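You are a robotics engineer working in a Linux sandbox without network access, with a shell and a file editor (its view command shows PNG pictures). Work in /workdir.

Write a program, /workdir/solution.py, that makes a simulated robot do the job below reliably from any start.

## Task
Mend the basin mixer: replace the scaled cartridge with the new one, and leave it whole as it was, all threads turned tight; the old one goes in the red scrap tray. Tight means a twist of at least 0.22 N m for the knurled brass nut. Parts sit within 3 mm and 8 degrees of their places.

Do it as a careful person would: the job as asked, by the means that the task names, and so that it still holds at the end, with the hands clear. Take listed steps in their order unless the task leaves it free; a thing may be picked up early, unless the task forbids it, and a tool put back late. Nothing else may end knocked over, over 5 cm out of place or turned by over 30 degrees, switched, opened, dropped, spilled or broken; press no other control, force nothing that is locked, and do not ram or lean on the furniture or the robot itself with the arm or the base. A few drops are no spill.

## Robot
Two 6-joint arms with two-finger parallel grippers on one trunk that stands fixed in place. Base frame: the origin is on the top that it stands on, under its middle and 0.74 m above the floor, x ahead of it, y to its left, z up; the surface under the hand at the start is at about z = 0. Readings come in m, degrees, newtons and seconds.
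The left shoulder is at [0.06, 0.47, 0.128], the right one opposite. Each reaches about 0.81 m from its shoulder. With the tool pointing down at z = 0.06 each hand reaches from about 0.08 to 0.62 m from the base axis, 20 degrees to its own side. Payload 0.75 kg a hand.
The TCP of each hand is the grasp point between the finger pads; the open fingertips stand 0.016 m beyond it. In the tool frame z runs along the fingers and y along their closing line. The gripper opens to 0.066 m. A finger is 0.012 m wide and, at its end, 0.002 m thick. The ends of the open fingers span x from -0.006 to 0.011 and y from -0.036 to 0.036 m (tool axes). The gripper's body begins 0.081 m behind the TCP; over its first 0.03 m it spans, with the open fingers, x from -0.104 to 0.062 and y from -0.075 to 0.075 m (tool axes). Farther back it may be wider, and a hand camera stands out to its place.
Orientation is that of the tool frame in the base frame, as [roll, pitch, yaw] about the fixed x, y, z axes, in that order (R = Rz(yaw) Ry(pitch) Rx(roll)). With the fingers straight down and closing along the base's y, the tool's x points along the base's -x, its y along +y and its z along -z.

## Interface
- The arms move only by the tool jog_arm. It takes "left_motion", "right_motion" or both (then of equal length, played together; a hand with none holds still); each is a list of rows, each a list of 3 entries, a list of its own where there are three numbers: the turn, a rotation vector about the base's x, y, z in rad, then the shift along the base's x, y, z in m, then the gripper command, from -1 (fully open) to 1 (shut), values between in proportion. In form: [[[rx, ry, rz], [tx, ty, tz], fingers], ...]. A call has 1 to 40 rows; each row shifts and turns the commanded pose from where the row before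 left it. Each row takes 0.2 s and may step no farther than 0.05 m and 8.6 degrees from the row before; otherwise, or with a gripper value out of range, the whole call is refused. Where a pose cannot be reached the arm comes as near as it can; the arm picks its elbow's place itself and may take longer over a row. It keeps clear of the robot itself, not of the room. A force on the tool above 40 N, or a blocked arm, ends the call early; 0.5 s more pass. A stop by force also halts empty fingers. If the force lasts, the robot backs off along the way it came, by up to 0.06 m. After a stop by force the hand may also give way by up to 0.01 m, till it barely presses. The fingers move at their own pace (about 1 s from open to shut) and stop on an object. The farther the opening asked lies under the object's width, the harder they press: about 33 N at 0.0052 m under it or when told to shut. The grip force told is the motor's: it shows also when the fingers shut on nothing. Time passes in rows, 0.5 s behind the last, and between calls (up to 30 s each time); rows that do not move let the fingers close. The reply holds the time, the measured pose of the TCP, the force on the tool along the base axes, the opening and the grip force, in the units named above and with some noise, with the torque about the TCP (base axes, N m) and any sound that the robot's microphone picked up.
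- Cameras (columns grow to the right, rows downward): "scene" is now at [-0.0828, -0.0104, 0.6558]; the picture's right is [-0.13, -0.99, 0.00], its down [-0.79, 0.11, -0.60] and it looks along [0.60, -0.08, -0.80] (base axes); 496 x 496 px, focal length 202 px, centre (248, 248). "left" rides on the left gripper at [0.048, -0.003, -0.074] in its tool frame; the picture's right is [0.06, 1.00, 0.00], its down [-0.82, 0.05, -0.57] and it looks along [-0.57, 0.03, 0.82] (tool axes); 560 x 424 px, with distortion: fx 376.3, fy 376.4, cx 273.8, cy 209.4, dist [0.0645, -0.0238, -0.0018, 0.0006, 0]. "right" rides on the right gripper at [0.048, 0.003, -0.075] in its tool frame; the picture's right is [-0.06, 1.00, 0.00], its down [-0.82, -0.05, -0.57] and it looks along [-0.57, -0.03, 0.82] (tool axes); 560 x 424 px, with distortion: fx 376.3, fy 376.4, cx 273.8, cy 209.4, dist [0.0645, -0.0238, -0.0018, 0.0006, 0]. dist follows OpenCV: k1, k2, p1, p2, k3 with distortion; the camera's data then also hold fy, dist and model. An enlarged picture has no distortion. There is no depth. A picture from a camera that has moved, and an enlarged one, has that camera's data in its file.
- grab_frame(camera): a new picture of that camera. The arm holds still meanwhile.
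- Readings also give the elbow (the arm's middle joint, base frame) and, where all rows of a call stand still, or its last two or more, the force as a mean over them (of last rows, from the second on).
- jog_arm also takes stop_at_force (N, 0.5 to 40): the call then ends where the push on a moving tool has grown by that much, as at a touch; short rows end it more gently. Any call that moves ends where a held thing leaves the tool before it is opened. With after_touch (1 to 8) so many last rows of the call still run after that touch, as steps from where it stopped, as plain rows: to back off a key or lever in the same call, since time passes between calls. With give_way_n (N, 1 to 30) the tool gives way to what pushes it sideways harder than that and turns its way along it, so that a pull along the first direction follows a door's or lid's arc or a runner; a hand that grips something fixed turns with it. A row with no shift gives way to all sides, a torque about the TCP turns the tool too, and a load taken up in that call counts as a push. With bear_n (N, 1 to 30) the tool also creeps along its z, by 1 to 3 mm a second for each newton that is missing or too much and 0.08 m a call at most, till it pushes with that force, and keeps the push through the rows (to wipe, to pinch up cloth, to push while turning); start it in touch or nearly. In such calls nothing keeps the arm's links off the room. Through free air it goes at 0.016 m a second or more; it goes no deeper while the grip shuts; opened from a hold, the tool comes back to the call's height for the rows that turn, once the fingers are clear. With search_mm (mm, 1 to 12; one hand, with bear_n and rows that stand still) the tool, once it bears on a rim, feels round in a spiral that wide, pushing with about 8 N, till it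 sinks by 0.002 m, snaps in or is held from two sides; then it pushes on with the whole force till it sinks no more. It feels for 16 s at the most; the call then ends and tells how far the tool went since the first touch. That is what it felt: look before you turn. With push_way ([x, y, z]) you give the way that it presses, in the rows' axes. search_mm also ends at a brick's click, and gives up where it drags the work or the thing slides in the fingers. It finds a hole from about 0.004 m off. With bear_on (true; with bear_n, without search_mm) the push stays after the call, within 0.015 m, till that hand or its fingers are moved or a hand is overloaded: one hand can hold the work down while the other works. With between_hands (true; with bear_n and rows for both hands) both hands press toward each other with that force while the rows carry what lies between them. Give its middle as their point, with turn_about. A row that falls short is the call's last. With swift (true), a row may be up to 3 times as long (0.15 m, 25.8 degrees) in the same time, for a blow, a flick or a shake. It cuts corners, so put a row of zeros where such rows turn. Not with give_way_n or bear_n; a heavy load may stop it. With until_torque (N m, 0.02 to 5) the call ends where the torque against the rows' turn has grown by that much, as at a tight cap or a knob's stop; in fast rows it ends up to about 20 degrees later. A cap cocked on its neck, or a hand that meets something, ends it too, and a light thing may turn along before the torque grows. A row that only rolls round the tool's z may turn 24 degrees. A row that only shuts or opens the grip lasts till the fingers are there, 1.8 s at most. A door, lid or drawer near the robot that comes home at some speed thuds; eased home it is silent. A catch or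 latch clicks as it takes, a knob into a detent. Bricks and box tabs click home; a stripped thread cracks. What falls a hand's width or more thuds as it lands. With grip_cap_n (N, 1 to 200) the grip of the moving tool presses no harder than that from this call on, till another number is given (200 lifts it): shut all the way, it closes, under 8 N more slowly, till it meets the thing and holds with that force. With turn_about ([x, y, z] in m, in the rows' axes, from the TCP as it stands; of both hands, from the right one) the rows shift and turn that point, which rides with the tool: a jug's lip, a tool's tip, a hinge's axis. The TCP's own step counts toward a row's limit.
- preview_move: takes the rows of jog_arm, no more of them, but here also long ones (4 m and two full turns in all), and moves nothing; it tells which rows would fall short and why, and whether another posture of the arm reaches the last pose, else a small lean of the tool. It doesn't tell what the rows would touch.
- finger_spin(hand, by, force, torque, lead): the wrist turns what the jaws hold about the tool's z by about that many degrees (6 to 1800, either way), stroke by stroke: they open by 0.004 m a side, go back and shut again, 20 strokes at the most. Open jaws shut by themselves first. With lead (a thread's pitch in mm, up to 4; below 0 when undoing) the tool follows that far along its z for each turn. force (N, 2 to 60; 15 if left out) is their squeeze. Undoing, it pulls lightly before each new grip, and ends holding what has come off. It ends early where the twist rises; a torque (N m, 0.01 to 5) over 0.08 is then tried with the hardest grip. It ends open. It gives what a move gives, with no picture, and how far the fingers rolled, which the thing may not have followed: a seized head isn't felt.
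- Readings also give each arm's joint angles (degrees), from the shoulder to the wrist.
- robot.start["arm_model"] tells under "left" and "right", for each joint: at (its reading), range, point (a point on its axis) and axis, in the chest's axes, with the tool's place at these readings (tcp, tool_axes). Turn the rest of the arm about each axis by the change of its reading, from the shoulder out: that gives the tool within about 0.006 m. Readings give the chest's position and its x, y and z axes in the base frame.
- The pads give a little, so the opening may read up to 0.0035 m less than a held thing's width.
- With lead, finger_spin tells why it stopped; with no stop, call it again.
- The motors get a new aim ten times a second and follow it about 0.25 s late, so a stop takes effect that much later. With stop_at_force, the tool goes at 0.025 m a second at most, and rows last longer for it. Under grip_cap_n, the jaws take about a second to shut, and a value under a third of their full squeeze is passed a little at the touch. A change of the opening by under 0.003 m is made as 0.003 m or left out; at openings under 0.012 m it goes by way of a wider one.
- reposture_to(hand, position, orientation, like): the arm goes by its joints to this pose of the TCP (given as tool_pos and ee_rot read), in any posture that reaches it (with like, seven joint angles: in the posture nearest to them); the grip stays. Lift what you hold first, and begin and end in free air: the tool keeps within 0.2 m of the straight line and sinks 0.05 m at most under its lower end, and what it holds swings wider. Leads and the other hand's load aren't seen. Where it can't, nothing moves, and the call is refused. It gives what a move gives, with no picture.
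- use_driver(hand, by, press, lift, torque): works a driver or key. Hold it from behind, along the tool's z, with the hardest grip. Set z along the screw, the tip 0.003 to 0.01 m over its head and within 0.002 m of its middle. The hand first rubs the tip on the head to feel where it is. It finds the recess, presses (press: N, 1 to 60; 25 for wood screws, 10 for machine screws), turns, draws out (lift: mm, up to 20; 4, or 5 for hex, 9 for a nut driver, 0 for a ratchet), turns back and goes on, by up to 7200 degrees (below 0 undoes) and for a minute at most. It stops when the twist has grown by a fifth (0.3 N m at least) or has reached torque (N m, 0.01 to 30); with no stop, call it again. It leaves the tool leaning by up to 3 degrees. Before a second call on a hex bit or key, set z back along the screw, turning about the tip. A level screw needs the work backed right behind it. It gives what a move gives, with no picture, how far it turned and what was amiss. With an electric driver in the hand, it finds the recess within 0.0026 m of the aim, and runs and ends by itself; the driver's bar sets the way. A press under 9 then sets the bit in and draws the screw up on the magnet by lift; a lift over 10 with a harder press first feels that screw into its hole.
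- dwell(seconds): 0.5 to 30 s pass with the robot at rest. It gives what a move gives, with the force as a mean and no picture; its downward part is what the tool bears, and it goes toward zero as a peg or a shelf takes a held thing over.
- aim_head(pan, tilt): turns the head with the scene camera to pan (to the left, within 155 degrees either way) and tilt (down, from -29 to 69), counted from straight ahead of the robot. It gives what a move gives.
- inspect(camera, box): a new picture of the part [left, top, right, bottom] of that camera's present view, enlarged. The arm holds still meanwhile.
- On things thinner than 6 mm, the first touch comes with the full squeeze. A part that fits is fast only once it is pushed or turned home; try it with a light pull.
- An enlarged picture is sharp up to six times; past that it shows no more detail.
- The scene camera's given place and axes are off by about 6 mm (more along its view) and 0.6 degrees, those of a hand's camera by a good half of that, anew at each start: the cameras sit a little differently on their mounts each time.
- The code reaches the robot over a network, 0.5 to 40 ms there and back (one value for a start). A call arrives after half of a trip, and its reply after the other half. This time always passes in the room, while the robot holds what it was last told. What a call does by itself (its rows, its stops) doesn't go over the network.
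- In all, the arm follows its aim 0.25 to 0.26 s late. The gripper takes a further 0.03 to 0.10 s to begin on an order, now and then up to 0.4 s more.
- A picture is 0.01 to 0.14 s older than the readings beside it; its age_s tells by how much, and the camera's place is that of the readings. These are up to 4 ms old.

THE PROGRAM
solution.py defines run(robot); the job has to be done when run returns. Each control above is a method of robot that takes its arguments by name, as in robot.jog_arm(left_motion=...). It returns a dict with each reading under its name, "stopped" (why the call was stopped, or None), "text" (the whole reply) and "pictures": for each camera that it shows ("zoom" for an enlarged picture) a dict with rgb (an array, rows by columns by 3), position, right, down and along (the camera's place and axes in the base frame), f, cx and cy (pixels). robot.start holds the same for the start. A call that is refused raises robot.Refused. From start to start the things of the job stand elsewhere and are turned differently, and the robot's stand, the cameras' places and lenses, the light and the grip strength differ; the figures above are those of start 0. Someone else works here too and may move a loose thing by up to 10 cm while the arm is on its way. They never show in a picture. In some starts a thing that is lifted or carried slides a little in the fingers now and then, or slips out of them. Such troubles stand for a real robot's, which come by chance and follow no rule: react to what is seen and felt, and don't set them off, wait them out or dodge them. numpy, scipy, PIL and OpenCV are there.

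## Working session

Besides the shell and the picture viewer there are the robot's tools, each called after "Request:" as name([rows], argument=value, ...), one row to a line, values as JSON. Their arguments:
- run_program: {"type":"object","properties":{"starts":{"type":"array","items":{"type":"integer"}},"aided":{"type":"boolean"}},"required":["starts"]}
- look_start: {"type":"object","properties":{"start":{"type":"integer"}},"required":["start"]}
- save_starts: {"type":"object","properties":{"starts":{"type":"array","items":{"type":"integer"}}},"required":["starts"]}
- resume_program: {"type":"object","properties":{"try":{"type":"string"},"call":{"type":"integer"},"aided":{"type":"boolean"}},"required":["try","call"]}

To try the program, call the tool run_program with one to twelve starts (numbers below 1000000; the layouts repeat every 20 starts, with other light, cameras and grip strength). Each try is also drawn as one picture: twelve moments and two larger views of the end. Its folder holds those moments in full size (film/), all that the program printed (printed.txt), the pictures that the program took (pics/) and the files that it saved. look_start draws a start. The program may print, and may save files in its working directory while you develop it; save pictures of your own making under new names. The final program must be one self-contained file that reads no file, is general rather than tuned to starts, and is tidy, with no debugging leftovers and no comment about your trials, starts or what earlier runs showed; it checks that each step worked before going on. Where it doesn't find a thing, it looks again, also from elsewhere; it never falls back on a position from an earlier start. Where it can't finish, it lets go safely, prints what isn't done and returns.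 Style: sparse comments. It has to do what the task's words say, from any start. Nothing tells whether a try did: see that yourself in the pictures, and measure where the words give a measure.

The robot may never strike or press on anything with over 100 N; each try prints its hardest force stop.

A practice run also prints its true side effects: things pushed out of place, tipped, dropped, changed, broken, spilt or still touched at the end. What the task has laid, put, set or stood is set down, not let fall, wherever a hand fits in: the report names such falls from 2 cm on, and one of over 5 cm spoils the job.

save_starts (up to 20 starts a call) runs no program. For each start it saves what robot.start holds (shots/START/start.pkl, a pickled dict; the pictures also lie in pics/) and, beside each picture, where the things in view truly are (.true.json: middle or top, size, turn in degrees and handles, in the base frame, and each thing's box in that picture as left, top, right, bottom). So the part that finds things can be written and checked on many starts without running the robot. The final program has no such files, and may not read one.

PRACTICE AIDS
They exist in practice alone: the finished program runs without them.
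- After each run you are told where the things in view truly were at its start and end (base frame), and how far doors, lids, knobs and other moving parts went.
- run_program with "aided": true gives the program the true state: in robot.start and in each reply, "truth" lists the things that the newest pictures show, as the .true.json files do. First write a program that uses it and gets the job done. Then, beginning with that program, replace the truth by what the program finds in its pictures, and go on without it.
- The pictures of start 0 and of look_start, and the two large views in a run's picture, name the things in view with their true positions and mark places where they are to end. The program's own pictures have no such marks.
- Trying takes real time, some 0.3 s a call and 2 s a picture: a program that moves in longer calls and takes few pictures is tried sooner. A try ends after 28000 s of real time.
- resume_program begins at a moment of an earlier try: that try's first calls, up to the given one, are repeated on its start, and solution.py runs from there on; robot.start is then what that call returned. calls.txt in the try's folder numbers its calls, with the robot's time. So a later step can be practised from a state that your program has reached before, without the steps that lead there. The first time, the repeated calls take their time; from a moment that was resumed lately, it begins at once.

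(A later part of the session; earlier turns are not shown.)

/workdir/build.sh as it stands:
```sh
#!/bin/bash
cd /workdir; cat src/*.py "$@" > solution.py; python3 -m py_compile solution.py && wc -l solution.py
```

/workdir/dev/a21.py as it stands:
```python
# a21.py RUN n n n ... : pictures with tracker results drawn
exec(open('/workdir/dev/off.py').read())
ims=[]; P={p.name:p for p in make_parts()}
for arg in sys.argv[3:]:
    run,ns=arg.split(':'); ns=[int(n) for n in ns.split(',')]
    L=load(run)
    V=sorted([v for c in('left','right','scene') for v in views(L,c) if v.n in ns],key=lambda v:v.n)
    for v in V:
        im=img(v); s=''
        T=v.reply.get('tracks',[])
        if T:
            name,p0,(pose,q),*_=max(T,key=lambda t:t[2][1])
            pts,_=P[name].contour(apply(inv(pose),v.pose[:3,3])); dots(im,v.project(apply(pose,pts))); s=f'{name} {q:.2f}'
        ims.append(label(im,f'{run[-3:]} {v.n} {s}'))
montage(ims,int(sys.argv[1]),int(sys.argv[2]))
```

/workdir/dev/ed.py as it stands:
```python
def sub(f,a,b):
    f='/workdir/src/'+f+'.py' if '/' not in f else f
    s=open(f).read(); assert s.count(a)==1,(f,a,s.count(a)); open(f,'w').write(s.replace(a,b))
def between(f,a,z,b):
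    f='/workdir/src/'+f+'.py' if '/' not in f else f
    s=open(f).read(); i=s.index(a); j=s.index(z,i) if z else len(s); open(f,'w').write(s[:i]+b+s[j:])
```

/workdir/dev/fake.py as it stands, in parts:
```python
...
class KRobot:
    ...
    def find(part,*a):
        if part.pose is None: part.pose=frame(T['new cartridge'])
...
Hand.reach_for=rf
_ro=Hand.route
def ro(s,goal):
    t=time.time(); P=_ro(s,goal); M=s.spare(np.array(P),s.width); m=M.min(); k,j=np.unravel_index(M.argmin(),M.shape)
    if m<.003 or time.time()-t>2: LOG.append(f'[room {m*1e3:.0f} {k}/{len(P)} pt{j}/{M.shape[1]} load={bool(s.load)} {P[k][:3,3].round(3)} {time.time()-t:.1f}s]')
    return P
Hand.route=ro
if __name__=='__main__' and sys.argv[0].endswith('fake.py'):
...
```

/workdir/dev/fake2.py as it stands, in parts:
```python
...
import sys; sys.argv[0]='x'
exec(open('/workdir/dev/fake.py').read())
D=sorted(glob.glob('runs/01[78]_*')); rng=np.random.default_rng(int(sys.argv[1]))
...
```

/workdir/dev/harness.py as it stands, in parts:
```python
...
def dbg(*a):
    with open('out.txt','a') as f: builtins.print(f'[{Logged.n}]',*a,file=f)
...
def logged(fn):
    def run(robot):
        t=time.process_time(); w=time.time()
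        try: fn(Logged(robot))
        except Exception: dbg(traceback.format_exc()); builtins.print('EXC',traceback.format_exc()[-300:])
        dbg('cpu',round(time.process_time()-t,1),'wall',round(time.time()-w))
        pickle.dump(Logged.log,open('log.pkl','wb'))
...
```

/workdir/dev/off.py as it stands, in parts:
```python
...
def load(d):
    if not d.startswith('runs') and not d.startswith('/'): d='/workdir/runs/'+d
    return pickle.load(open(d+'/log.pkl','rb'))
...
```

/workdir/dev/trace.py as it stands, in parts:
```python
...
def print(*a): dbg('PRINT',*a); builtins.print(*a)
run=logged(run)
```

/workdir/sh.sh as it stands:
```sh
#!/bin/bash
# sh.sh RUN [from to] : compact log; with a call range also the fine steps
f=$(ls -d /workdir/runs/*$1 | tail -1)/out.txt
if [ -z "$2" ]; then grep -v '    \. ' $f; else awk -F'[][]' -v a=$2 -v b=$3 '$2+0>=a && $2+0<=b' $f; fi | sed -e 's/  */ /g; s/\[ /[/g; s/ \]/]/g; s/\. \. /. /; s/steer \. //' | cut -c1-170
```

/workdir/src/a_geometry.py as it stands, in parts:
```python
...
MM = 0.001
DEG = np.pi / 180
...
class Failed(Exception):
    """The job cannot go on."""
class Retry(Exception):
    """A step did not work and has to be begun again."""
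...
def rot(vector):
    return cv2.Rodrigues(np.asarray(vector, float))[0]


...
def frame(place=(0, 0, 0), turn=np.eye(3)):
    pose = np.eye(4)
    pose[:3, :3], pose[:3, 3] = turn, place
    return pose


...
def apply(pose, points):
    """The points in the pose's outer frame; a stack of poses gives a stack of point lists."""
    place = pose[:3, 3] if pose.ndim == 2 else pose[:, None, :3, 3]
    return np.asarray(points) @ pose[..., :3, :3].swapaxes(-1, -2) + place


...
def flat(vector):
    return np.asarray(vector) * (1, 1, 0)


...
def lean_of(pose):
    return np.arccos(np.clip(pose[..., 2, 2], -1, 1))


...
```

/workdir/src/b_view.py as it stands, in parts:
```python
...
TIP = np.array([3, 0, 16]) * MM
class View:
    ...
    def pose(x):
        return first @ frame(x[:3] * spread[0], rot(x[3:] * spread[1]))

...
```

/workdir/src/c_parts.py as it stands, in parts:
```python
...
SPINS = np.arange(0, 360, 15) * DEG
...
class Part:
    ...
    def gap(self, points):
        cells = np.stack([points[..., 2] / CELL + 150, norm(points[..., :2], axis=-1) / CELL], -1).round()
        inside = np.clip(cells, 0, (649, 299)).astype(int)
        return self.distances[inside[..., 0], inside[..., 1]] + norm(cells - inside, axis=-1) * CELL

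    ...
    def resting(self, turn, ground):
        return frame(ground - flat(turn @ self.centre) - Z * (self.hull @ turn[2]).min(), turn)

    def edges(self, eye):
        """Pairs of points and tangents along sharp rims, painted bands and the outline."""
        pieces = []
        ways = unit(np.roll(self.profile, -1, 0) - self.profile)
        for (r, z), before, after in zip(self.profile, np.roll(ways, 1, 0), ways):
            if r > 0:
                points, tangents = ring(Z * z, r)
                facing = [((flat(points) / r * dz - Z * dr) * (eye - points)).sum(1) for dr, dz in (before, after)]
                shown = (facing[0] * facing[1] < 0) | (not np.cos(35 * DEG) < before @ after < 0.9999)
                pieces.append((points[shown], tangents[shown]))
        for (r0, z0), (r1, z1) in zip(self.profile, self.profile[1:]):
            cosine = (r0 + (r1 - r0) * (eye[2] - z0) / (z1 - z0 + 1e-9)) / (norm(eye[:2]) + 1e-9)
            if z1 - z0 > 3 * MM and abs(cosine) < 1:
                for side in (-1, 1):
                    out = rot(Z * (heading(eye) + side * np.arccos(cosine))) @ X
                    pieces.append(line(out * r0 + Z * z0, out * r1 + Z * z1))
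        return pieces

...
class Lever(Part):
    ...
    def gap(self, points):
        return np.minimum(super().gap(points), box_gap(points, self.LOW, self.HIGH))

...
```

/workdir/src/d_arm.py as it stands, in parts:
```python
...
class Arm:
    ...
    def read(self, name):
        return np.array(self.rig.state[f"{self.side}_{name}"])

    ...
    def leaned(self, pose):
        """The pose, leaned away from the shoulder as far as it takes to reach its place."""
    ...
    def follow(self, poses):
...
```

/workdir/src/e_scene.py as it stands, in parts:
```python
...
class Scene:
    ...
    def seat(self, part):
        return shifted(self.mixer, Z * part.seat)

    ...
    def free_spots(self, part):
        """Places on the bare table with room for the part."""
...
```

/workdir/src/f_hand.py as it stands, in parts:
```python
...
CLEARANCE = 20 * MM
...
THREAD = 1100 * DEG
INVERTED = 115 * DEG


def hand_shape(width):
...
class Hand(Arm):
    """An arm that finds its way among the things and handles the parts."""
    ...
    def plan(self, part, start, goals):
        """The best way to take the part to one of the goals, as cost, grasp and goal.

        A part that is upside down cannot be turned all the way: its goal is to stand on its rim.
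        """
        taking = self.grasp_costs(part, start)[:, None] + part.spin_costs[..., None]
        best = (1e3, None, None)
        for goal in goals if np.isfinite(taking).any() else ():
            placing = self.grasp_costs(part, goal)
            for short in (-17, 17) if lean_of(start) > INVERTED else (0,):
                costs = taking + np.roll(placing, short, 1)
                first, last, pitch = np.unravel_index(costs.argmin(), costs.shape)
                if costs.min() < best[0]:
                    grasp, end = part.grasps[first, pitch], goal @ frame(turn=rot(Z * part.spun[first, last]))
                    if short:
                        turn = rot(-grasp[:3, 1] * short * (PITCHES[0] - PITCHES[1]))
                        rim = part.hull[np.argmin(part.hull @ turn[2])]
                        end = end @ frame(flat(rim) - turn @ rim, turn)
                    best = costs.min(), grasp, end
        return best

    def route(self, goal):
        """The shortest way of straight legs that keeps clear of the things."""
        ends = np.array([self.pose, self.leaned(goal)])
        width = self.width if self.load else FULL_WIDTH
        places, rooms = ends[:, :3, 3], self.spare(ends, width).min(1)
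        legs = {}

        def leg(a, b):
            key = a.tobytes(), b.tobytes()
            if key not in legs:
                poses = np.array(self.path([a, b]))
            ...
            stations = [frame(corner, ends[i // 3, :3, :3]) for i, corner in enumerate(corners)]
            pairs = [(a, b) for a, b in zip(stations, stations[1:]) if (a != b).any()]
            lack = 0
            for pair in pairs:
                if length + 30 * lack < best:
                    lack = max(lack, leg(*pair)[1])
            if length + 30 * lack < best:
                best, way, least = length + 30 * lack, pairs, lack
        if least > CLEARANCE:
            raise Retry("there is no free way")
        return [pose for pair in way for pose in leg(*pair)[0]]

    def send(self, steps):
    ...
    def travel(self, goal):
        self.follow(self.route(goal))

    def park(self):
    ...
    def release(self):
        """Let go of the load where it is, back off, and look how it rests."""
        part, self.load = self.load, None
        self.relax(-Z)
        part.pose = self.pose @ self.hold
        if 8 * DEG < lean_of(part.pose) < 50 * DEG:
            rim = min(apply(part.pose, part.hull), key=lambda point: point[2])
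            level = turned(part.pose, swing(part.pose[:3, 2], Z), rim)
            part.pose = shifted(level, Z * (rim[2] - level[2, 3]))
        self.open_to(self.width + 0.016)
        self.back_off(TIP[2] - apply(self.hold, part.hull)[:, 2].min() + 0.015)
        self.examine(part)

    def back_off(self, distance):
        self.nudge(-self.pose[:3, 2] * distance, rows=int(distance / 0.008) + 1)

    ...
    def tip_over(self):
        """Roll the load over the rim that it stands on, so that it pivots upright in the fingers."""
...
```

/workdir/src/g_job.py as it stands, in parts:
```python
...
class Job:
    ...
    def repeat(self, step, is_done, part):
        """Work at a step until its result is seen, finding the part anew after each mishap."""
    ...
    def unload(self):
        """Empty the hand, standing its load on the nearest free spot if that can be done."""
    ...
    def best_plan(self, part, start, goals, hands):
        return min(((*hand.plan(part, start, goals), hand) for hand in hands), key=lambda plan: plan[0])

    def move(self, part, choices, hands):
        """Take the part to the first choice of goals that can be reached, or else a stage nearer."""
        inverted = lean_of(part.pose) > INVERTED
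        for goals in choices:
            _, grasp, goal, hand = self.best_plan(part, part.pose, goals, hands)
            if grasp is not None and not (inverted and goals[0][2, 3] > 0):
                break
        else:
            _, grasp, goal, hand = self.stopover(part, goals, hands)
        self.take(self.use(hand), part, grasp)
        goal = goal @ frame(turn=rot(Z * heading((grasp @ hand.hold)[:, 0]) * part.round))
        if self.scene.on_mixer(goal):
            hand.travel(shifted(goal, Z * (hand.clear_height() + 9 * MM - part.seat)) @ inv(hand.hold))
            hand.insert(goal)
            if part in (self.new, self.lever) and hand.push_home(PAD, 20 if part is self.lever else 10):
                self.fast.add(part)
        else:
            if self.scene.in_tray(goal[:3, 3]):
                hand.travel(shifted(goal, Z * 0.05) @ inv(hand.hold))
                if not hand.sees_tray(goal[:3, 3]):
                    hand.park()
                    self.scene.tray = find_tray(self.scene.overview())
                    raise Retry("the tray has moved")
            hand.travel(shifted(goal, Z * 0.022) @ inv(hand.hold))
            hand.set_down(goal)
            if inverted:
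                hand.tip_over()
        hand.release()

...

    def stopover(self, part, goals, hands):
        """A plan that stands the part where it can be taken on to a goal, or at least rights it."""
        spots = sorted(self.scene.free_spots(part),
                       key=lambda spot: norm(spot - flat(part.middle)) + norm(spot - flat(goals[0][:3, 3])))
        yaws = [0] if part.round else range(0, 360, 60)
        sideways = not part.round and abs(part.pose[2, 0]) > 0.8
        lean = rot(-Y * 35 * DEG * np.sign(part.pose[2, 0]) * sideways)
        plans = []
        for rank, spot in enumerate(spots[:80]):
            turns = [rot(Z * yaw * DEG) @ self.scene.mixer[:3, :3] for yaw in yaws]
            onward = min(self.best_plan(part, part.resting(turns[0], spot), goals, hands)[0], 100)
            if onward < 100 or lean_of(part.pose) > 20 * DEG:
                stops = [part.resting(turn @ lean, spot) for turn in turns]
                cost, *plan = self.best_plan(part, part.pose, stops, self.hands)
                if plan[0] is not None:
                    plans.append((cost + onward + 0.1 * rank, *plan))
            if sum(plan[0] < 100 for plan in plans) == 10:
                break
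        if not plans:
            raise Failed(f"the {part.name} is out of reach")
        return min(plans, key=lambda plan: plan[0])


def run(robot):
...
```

```bash
cd /workdir && python3 - <<'E'
exec(open('dev/ed.py').read())
sub('f_hand','''    def route(self, goal):
        """The shortest way of straight legs that keeps clear of the things."""
        ends = np.array([self.pose, self.leaned(goal)])''','''    def route(self, start, goal):
        """The shortest way of straight legs that keeps clear of the things, and the room that it lacks."""
        ends = np.array([start, self.leaned(goal)])''')
sub('f_hand','''        if least > CLEARANCE:
            raise Retry("there is no free way")
        return [pose for pair in way for pose in leg(*pair)[0]]
''','''        return [pose for pair in way for pose in leg(*pair)[0]], least
''')
sub('f_hand','''        self.follow(self.route(goal))
''','''        poses, lack = self.route(self.pose, goal)
        if lack > 5 * MM:
            (out, first), (back, second) = self.route(self.pose, self.home), self.route(self.home, goal)
            if max(first, second) < lack - 3 * MM:
                poses, lack = out + back, max(first, second)
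        if lack > CLEARANCE:
            raise Retry("there is no free way")
        self.follow(poses)
''')
sub('f_hand','''if lean_of(start) > INVERTED else (0,):''','''if lean_of(start) > INVERTED > lean_of(goal) else (0,):''')
sub('f_hand','''self.back_off(TIP[2] - apply(self.hold, part.hull)[:, 2].min() + 0.015)''','''self.back_off(min(TIP[2] - apply(self.hold, part.hull)[:, 2].min() + 0.015, 0.05))''')
sub('g_job','''            if inverted:
                hand.tip_over()''','''            if inverted and lean_of(goal) < INVERTED:
                hand.tip_over()''')
between('g_job','    def stopover(','def run(robot)','''    def stopover(self, part, goals, hands):
        """A plan that stands the part where it can be taken on to a goal, or at least rights it."""
        spots = sorted(self.scene.free_spots(part),
                       key=lambda spot: norm(spot - flat(part.middle)) + norm(spot - flat(goals[0][:3, 3])))
        fallen, plans = lean_of(part.pose) > 20 * DEG, []
        for rank, spot in enumerate(spots[:80]):
            onward = min(self.best_plan(part, part.resting(self.scene.mixer[:3, :3], spot), goals, hands)[0], 100)
            if onward < 100 or fallen:
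                cost, *plan = self.best_plan(part, part.pose, part.righted(part.pose, spot), self.hands)
                plans.append((cost + onward + 0.1 * rank, *plan))
            if sum(plan[0] < 100 for plan in plans) == 10:
                break
        if fallen and all(plan[0] >= UNFEASIBLE for plan in plans):
            for spot, yaw in product(spots[:24:2], SPINS[::4]):
                stop = part.resting(rot(Z * yaw) @ part.pose[:3, :3], spot)
                cost, *plan = self.best_plan(part, part.pose, [stop], self.hands)
                plans.append((cost + self.best_plan(part, stop, part.righted(stop, spot), self.hands)[0], *plan))
        if all(plan[0] >= UNFEASIBLE for plan in plans):
            raise Failed(f"the {part.name} is out of reach")
        return min(plans, key=lambda plan: plan[0])


''')
sub('f_hand','best = (1e3, None, None)','best = (UNFEASIBLE, None, None)')
sub('f_hand','INVERTED = 115 * DEG\n','INVERTED = 115 * DEG\nUNFEASIBLE = 1e3\n')
sub('c_parts','''    def edges(self, eye):
        """Pairs''','''    def righted(self, pose, ground):
        """The poses from which it comes to stand upright, having lain in this pose."""
        return [frame(ground)]

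    def edges(self, eye):
        """Pairs''')
sub('c_parts','''    def edges(self, eye):
        pieces = super()''','''    def righted(self, pose, ground):
        lean = rot(-Y * 35 * DEG * np.sign(pose[2, 0]) * (abs(pose[2, 0]) > 0.8))
        return [self.resting(rot(Z * yaw) @ lean, ground) for yaw in SPINS[::4]]

    def edges(self, eye):
        pieces = super()''')
sub('dev/fake.py',"def ro(s,goal):\n    t=time.time(); P=_ro(s,goal);","def ro(s,P):\n    t=time.time();")
sub('dev/fake.py',"_ro=Hand.route","_ro=Hand.follow")
sub('dev/fake.py',"    return P\nHand.route=ro","    return _ro(s,P)\nHand.follow=ro")
E
cat > dev/stage.py <<'E'
# ---- staging by careful placing: turn the laid-aside parts upside down, then let the job recover
import copy
def flipped(part):
    F=frame(Z*part.height,rot(Y*np.pi)); f=copy.copy(part)
    f.hull=apply(F,part.hull); f.centre=apply(F,part.centre); f.grasps=F@part.grasps; f.spun=-part.spun; f.pose=part.pose@F
    f.gap=lambda p: part.gap(apply(F,p))
    def contour(eye):
        p,t=part.contour(apply(F,eye)); return apply(F,p),t@F[:3,:3].T
    f.contour=contour
    return f,F
def stage_flip(job,part):
    f,F=flipped(part); parts=job.scene.parts; job.scene.parts=[f if p is part else p for p in parts]
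    dbg('STAGE flip',part.name)
    try: job.move(f,[[job.scene.seat(f)]],[job.fitter])
    except (Retry,Failed) as e: dbg('STAGE failed',e); job.unload()
    job.scene.parts=parts; part.pose=f.pose@F; job.find(part); dbg('STAGE done')
def stage_side(job,part):
    dbg('STAGE side',part.name)
    spots=sorted(job.scene.free_spots(part),key=lambda s:norm(s-part.middle))
    try: job.move(part,([part.resting(rot(Z*y)@rot(X*90*DEG),s) for y in SPINS[::2]] for s in spots),[job.fitter])
    except (Retry,Failed) as e: dbg('STAGE failed',e); job.unload()
    job.find(part); dbg('STAGE done')
def right(job,part):
    job.repeat(job.fit,lambda p: lean_of(p.pose)<10*DEG,part)
def steps(s):
    yield 'prep',s.prepare
    for part in (s.lever,s.cover,s.nut):
        yield 'off',partial(s.repeat,s.lay_aside,s.is_off,part)
        yield 'flip',partial(stage_flip,s,part)
        yield 'right',partial(right,s,part)
        if part is not s.nut:
            yield 'side',partial(stage_side,s,part)
            yield 'right',partial(right,s,part)
Job.steps=steps
E
timeout 500 python3 -u dev/fake2.py 2 4 | cut -c1-200 | grep -E "FAILED|room|rel9|rel18"; ./build.sh dev/harness.py dev/trace.py dev/stage.py
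```

```text
1776 solution.pyTraceback (most recent call last):
    m, n = a.shape[-2:]
    ^^^^
ValueError: not enough values to unpack (expected 2, got 0)

During handling of the above exception, another exception occurred:

Traceback (most recent call last):
  File "/workdir/dev/fake2.py", line 14, in <module>
    for n,st in S[:4]: st()
                       ~~^^
  File "/workdir/src/g_job.py", line 32, in prepare
    hand.follow(hand.path([hand.pose, shifted(hand.pose, Z * 0.02), hand.home]))
    ~~~~~~~~~~~^^^^^^^^^^^^^^^^^^^^^^^^^^^^^^^^^^^^^^^^^^^^^^^^^^^^^^^^^^^^^^^^^
  File "<string>", line 51, in ro
  File "/workdir/src/f_hand.py", line 44, in spare
    return self.scene.gap(points, but or self.load) - np.r_[needs, np.full(7, 0.04)]
           ~~~~~~~~~~~~~~^^^^^^^^^^^^^^^^^^^^^^^^^^
  File "/workdir/src/e_scene.py", line 117, in gap
    local = apply(inv(self.mixer), points)
                  ~~~^^^^^^^^^^^^
numpy.linalg.LinAlgError: 0-dimensional array given. Array must be at least two-dimensional
```

```bash
cd /workdir && python3 - <<'E'
exec(open('dev/ed.py').read())
sub('dev/fake.py',"def ro(s,P):\n","def ro(s,P):\n    if s.scene.mixer is None: return _ro(s,P)\n")
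E
timeout 500 python3 -u dev/fake2.py 2 4 2>&1| cut -c1-220 | grep -E "FAILED|room|rel9|rel18|Error"
```

```text
16 lever 270 gap14 22s FAILED the lever is out of reach at [-0.1842 -0.0498  0.0189]
5 lever 180 gap34 4s L:lev(0.10,0.15)t55r-146 tip 85->0 t40 padz 9 rel0 L:lev(0.10,0.21)t0r9 [room -1 0/13 pt86/104 load=False [0.1   0.189 0.054] 0.0s] rel0
5 nut 180 gap16 4s L:nut(0.27,0.20)t40r54 tip 85->0 t55 padz 6 rel0 L:nut(0.37,0.27)t0r-63 [room -2 0/70 pt94/104 load=False [0.401 0.301 0.039] 0.0s] rel0
5 cover 90 gap3 43s L:cov(0.24,0.15)t15r96 rel90 L:cov(0.10,0.15)t50r-141 rel0 L:cov(0.10,0.15)t0r67 rel0
5 lever 90 gap5 6s L:lev(0.40,0.08)t0r-5 [room 2 0/77 pt82/156 load=True [0.41  0.063 0.047] 0.0s] rel35 L:lev(0.15,0.23)t0r-36 [room 2 0/54 pt96/104 load=False [0.127 0.214 0.047] 0.0s] rel0
12 lever 180 gap35 5s L:lev(0.18,0.21)t40r-53 [room 3 64/65 pt88/104 load=False [0.188 0.235 0.066] 0.0s] tip 85->0 t55 padz 9 rel0 L:lev(0.40,0.18)t5r112 rel0
12 cover 90 gap12 46s L:cov(0.15,0.24)t6r6 [room 2 0/16 pt109/152 load=True [0.153 0.234 0.063] 0.0s] rel90 L:cov(0.34,0.21)t45r19 rel0 L:cov(0.34,0.21)t0r-58 rel0
```

Request:
run_program(starts=[161,165,174], aided=true)

```text
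start 161: the program ran to its end; ended at 445 s after 252 calls; force stops 0; side effects: none; picture: runs/022_start161/film.png
truly, at the start (base frame, m): new cartridge middle [0.224, -0.046, 0.035], turned -108.0 degrees; chrome cover middle [0.255, 0.1, 0.138], turned -90.0 degrees; mixer lever middle [0.255, 0.134, 0.167], turned -90.0 degrees; red scrap tray top [0.317, -0.141, 0.004], turned 6.0 degrees; red scrap tray middle [0.317, -0.141, 0.014], turned 6.0 degrees; mixer leaflet middle [0.595, 0.071, 0.133], turned -72.0 degrees
truly, at the end (base frame, m): new cartridge middle [0.224, -0.046, 0.035], turned -108.0 degrees; chrome cover middle [0.255, 0.1, 0.138], turned -90.0 degrees; mixer lever middle [0.13, 0.248, 0.054], turned 151.0 degrees; scaled cartridge middle [0.255, 0.1, 0.137], turned -90.0 degrees; red scrap tray top [0.317, -0.141, 0.004], turned 6.0 degrees; red scrap tray middle [0.317, -0.141, 0.014], turned 6.0 degrees
Stopped: the lever is out of reach. Not done: right; off; flip; right; side; right; off; flip; right.

start 165: the program ran to its end; ended at 566 s after 324 calls; force stops 0; side effects: none; picture: runs/022_start165/film.png
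truly, at the start (base frame, m): new cartridge middle [0.238, -0.097, 0.035], turned -151.0 degrees; chrome cover middle [0.305, 0.1, 0.138], turned -90.0 degrees; mixer lever middle [0.305, 0.134, 0.167], turned -90.0 degrees; red scrap tray top [0.429, -0.086, 0.004], turned -7.0 degrees; red scrap tray middle [0.429, -0.086, 0.014], turned -7.0 degrees; mixer leaflet middle [0.629, 0.199, 0.133], turned -89.0 degrees
truly, at the end (base frame, m): new cartridge middle [0.238, -0.097, 0.035], turned -151.0 degrees; chrome cover middle [0.203, 0.235, 0.014], turned -92.0 degrees; knurled brass nut middle [0.305, 0.1, 0.134], turned -90.0 degrees; mixer lever middle [0.203, 0.269, 0.041], turned -91.0 degrees; scaled cartridge middle [0.305, 0.1, 0.137], turned -90.0 degrees; red scrap tray top [0.429, -0.086, 0.004], turned -7.0 degrees
The cover: it is not where it was; trying again.
Stopped: the cover is out of reach. Not done: right; side; right; off; flip; right.

start 174: the program ran to its end; ended at 874 s after 557 calls; force stops 0; side effects: none; picture: runs/022_start174/film.png
truly, at the start (base frame, m): new cartridge middle [0.416, -0.12, 0.035], turned 13.0 degrees; chrome cover middle [0.305, 0.0, 0.138], turned -90.0 degrees; mixer lever middle [0.305, 0.034, 0.167], turned -90.0 degrees; red scrap tray top [0.277, -0.188, 0.004], turned -106.0 degrees; red scrap tray middle [0.277, -0.188, 0.014], turned -106.0 degrees; mixer leaflet middle [0.609, -0.002, 0.133], turned -87.0 degrees
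truly, at the end (base frame, m): new cartridge middle [0.416, -0.12, 0.035], turned 13.0 degrees; chrome cover middle [0.333, 0.197, 0.014], turned -56.0 degrees; knurled brass nut middle [0.163, 0.039, 0.009], turned -127.0 degrees; mixer lever middle [0.199, 0.137, 0.014], turned 156.0 degrees; scaled cartridge middle [0.305, 0.0, 0.137], turned -90.0 degrees; red scrap tray top [0.277, -0.188, 0.004], turned -106.0 degrees; red scrap tray middle [0.277, -0.188, 0.014], turned -106.0 degrees
The mixer is mended.
```

```bash
cd /workdir; for s in 161 165 174; do echo == $s; ./sh.sh 022_start$s | grep -E "STAGE [^d]|tip_over|\] find|PRINT|STOP|HEARD|!|back_off" -A0 | grep -v back_off| grep -v '^--' | sed -e 's/Tz=[^ ]* //; s/pad=[^]]*] //' | cut -c1-150; done
```

```text
== 161
[49] find new cartridge [225.1 -54. 0.] lean 0.2 yaw 0.0 TRUE c=[225.3 -53.3 35.] foot=0.0 tilt=0 yaw=-108.0 
[71] HEARD pop
[95] STAGE flip lever
[138] tip_over F=[0.7 3.6 2.6] w=36.0 tilt=54.9 load=[145.5 265.4 1.3] lean 3.6 yaw -60.0 
[148] find lever [140.7 258.6 26.8] lean 177.8 yaw 119.2 TRUE c=[170.7 275.6 13.] foot=-0.003 tilt=178 yaw=-151.0 cpu 16.0
[184] tip_over F=[0.5 3.3 14.] w=36.0 tilt=40.8 load=[115.4 233.3 2.5] lean 10.6 yaw -60.1 
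[189] STAGE side lever
[249] find lever [117.7 244. -24.5] lean 70.0 yaw 41.0 TRUE c=[130.8 240.5 54.] foot=0.0 tilt=90 yaw=151.0 cpu 54.4
[249] ! stopover Failed the lever is out of reach
[249] ! repeat Failed the lever is out of reach
[249] PRINT Stopped: the lever is out of reach. Not done: right; off; flip; right; side; right; off; flip; right.
== 165
[52] find new cartridge [251.9 -89.3 0.7] lean 0.3 yaw 0.0 TRUE c=[253.8 -88.8 35.] foot=0.0 tilt=0 yaw=-151.0 
[69] HEARD pop
[87] STAGE flip lever
[122] tip_over F=[0.1 4.5 6.2] w=36.1 tilt=55.1 load=[174.6 234.1 2.3] lean 3.5 yaw -60.7 
[131] find lever [169.9 229.7 26.8] lean 177.2 yaw 117.9 TRUE c=[199.2 245.3 13.] foot=-0.003 tilt=178 yaw=-152.0 cpu 11.7
[174] tip_over F=[-1.2 4.1 5.5] w=36.5 tilt=40.1 load=[157.5 193.9 2.8] lean 10.6 yaw 0.7 
[235] HEARD snap
[240] STAGE side lever
[240] ! stopover Failed the lever is out of reach
[240] STAGE failed the lever is out of reach
[245] find lever [311.6 103.7 163.8] lean 4.3 yaw -3.3 TRUE c=[321.1 142.1 167.] foot=0.153 tilt=0 yaw=-90.0 cpu 14.6
[264] HEARD pop
[301] ! examine Retry it is not where it was
[301] PRINT The cover: it is not where it was; trying again.
[312] find cover [372.1 133.7 29.4] lean 106.3 yaw 13.0 TRUE c=[219.2 243.3 14.] foot=0.0 tilt=0 yaw=-92.0 cpu 16.1
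[312] STAGE flip cover
[312] ! stopover Failed the cover is out of reach
[312] STAGE failed the cover is out of reach
[322] find cover [348.6 125.3 21.] lean 73.5 yaw 20.7 TRUE c=[219.2 243.3 14.] foot=0.0 tilt=0 yaw=-92.0 cpu 13.9
[322] ! stopover Failed the cover is out of reach
[322] ! repeat Failed the cover is out of reach
[322] PRINT Stopped: the cover is out of reach. Not done: right; side; right; off; flip; right.
== 174
[52] find new cartridge [414.9 -115.8 0.1] lean 0.3 yaw 0.0 TRUE c=[414.8 -116. 35.] foot=0.0 tilt=0 yaw=13.0 
[65] HEARD pop
[84] STAGE flip lever
[133] tip_over F=[-6.2 0.5 11.] w=37.2 tilt=55.8 load=[131. 105.2 6.7] lean 31.7 yaw -59.7 
[139] ! examine Retry it is not where it was
[139] STAGE failed it is not where it was
[145] find lever [147.5 72.3 20.9] lean 87.9 yaw -51.2 TRUE c=[183.1 62.2 15.] foot=-0.01 tilt=90 yaw=142.0 cpu 16.9
[192] STAGE side lever
[192] ! stopover Failed the lever is out of reach
[192] STAGE failed the lever is out of reach
[198] find lever [165.3 156.4 -1.4] lean 4.0 yaw -113.3 TRUE c=[196.9 140.2 14.] foot=0.0 tilt=0 yaw=156.0 cpu 4.4
[237] STAGE flip cover
[279] tip_over F=[-6.4 1.6 11.4] w=52.4 tilt=56.2 load=[295.8 200.8 21.5] lean 67.2 yaw -148.5 
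[288] find cover [271.2 192.6 25.3] lean 90.7 yaw 128.9 TRUE c=[282.7 198.5 27.] foot=-0.003 tilt=90 yaw=120.0 cpu 4.9
[338] STAGE side cover
[381] ! examine Retry it is not where it was
[381] STAGE failed it is not where it was
[387] find cover [355.1 229.7 28.4] lean 178.6 yaw 180.0 TRUE c=[355.6 229.8 14.] foot=0.0 tilt=180 yaw=125.0 cpu 4.8
[428] tip_over F=[-3.1 1.3 10.7] w=51.8 tilt=49.9 load=[339.7 205.7 0.4] lean 0.0 yaw -104.6 
[515] STAGE flip nut
[549] tip_over F=[1. -2.2 15.5] w=44.0 tilt=37.2 load=[162.1 59.4 -2.1] lean 0.0 yaw -75.8 
[557] find nut [160.6 42.3 0.4] lean 3.1 yaw 0.0 TRUE c=[161.2 42.1 9.] foot=0.0 tilt=180 yaw=-127.0 
[557] PRINT The mixer is mended.
```

```bash
cd /workdir && ./sh.sh 022_start165 | awk -F'[][]' '$2+0>=174 && $2+0<=184 || $2+0>=240 && $2+0<=245 || $2+0>=301 && $2+0<=312' | grep -E "examine|search|reach"; python3 - <<'E'
exec(open('/workdir/dev/off.py').read())
L=load('022_start174')
for n in (553,557,387,288,145):
    for t in L[n][3].get('tracks',[]): print(n,t[0],f'{lean_of(t[1])/DEG:.0f}->{lean_of(t[2][0])/DEG:.0f} {t[2][1]:.2f}',end=' | ')
    print()
E
python3 dev/a21.py 4 480 022_start174:553,557,145,387 022_start165:179,245,310,312
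```

```text
[179] examine q=0.93 [157.9 190.9 4.] lean 12.1 yaw -11.9 TRUE c=[165.2 226.3 10.] foot=-0.015 tilt=12 yaw=-101.0 cpu 1.0
[179] > reach_for left lever at [157.9 190.9 4.] lean 12.1 yaw -11.9 pitch 0 q=[-66. 8. 126. -12. 36. 45.]
[182] examine q=0.97 [158. 190.9 4.3] lean 12.3 yaw -12.0 TRUE c=[165.2 226.3 10.] foot=-0.015 tilt=12 yaw=-101.0 
[240] examine q=0.95 [321. 107.8 152.7] lean 0.2 yaw -0.1 TRUE c=[321.1 142.1 167.] foot=0.153 tilt=0 yaw=-90.0 
[240] ! stopover Failed the lever is out of reach
[240] STAGE failed the lever is out of reach
[245] search [321. 108. 140.] q=0.82 [311.6 103.7 163.8] lean 4.3 yaw -3.3 TRUE c=[321.1 142.1 167.] foot=0.153 tilt=0 yaw=-90.0 cpu 14.3
[245] > reach_for left cover at [321.1 108.1 124.] lean 0.0 yaw -0.1 pitch 0 q=[-54. 30. 70. -0. 81. 51.]
[301] ! examine Retry it is not where it was
[306] search [217. 254. 0.] q=0.64 [218.8 242.9 2.1] lean 2.1 yaw -0.0 TRUE c=[219.2 243.3 14.] foot=0.0 tilt=0 yaw=-92.0 cpu 4.7
[309] search [217. 254. 0.] q=0.73 [245.7 295.5 27.3] lean 104.0 yaw -2.5 TRUE c=[219.2 243.3 14.] foot=0.0 tilt=0 yaw=-92.0 cpu 4.5
[309] search [217. 254. 0.] q=0.73 [218.1 284.7 33.5] lean 74.8 yaw 13.1 TRUE c=[219.2 243.3 14.] foot=0.0 tilt=0 yaw=-92.0 cpu 4.4
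[312] search [372. 121. 0.] q=0.94 [372.1 133.7 29.4] lean 106.3 yaw 13.0 TRUE c=[219.2 243.3 14.] foot=0.0 tilt=0 yaw=-92.0 cpu 2.2
[312] ! stopover Failed the cover is out of reach
[312] STAGE failed the cover is out of reach

557 nut 0->3 0.99 | 
387 cover 0->3 0.80 | 387 cover 90->105 0.69 | 387 cover 90->105 0.70 | 387 cover 90->104 0.70 | 387 cover 90->71 0.75 | 387 cover 90->77 0.76 | 387 cover 90->77 0.77 | 387 cover 90->79 0.71 | 387 cover 90->108 0.69 | 387 cover 180->179 0.90 | 
288 cover 0->7 0.74 | 288 cover 90->91 0.88 | 288 cover 90->91 0.88 | 288 cover 90->98 0.70 | 288 cover 90->78 0.66 | 288 cover 90->82 0.82 | 288 cover 90->82 0.81 | 288 cover 90->80 0.69 | 288 cover 90->105 0.69 | 288 cover 180->163 0.71 | 
145 lever 0->9 0.44 | 145 lever 0->10 0.60 | 145 lever 0->14 0.46 | 145 lever 0->9 0.42 | 145 lever 0->10 0.67 | 145 lever 0->5 0.71 | 145 lever 0->5 0.71 | 145 lever 0->13 0.48 | 145 lever 90->92 0.56 | 145 lever 90->73 0.79 | 145 lever 90->77 0.68 | 145 lever 90->102 0.43 | 145 lever 90->102 0.43 | 145 lever 90->96 0.73 | 145 lever 90->96 0.72 | 145 lever 90->76 0.34 | 145 lever 180->177 0.32 | 145 lever 180->172 0.55 | 145 lever 180->172 0.54 | 145 lever 180->161 0.53 | 145 lever 180->169 0.58 | 145 lever 180->163 0.76 | 145 lever 180->166 0.71 | 145 lever 180->166 0.47 | 145 lever 90->102 0.41 | 145 lever 90->109 0.57 | 145 lever 90->102 0.69 | 145 lever 90->78 0.37 | 145 lever 90->96 0.79 | 145 lever 90->88 0.82 | 145 lever 90->88 0.82 | 145 lever 90->103 0.40 | 
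```

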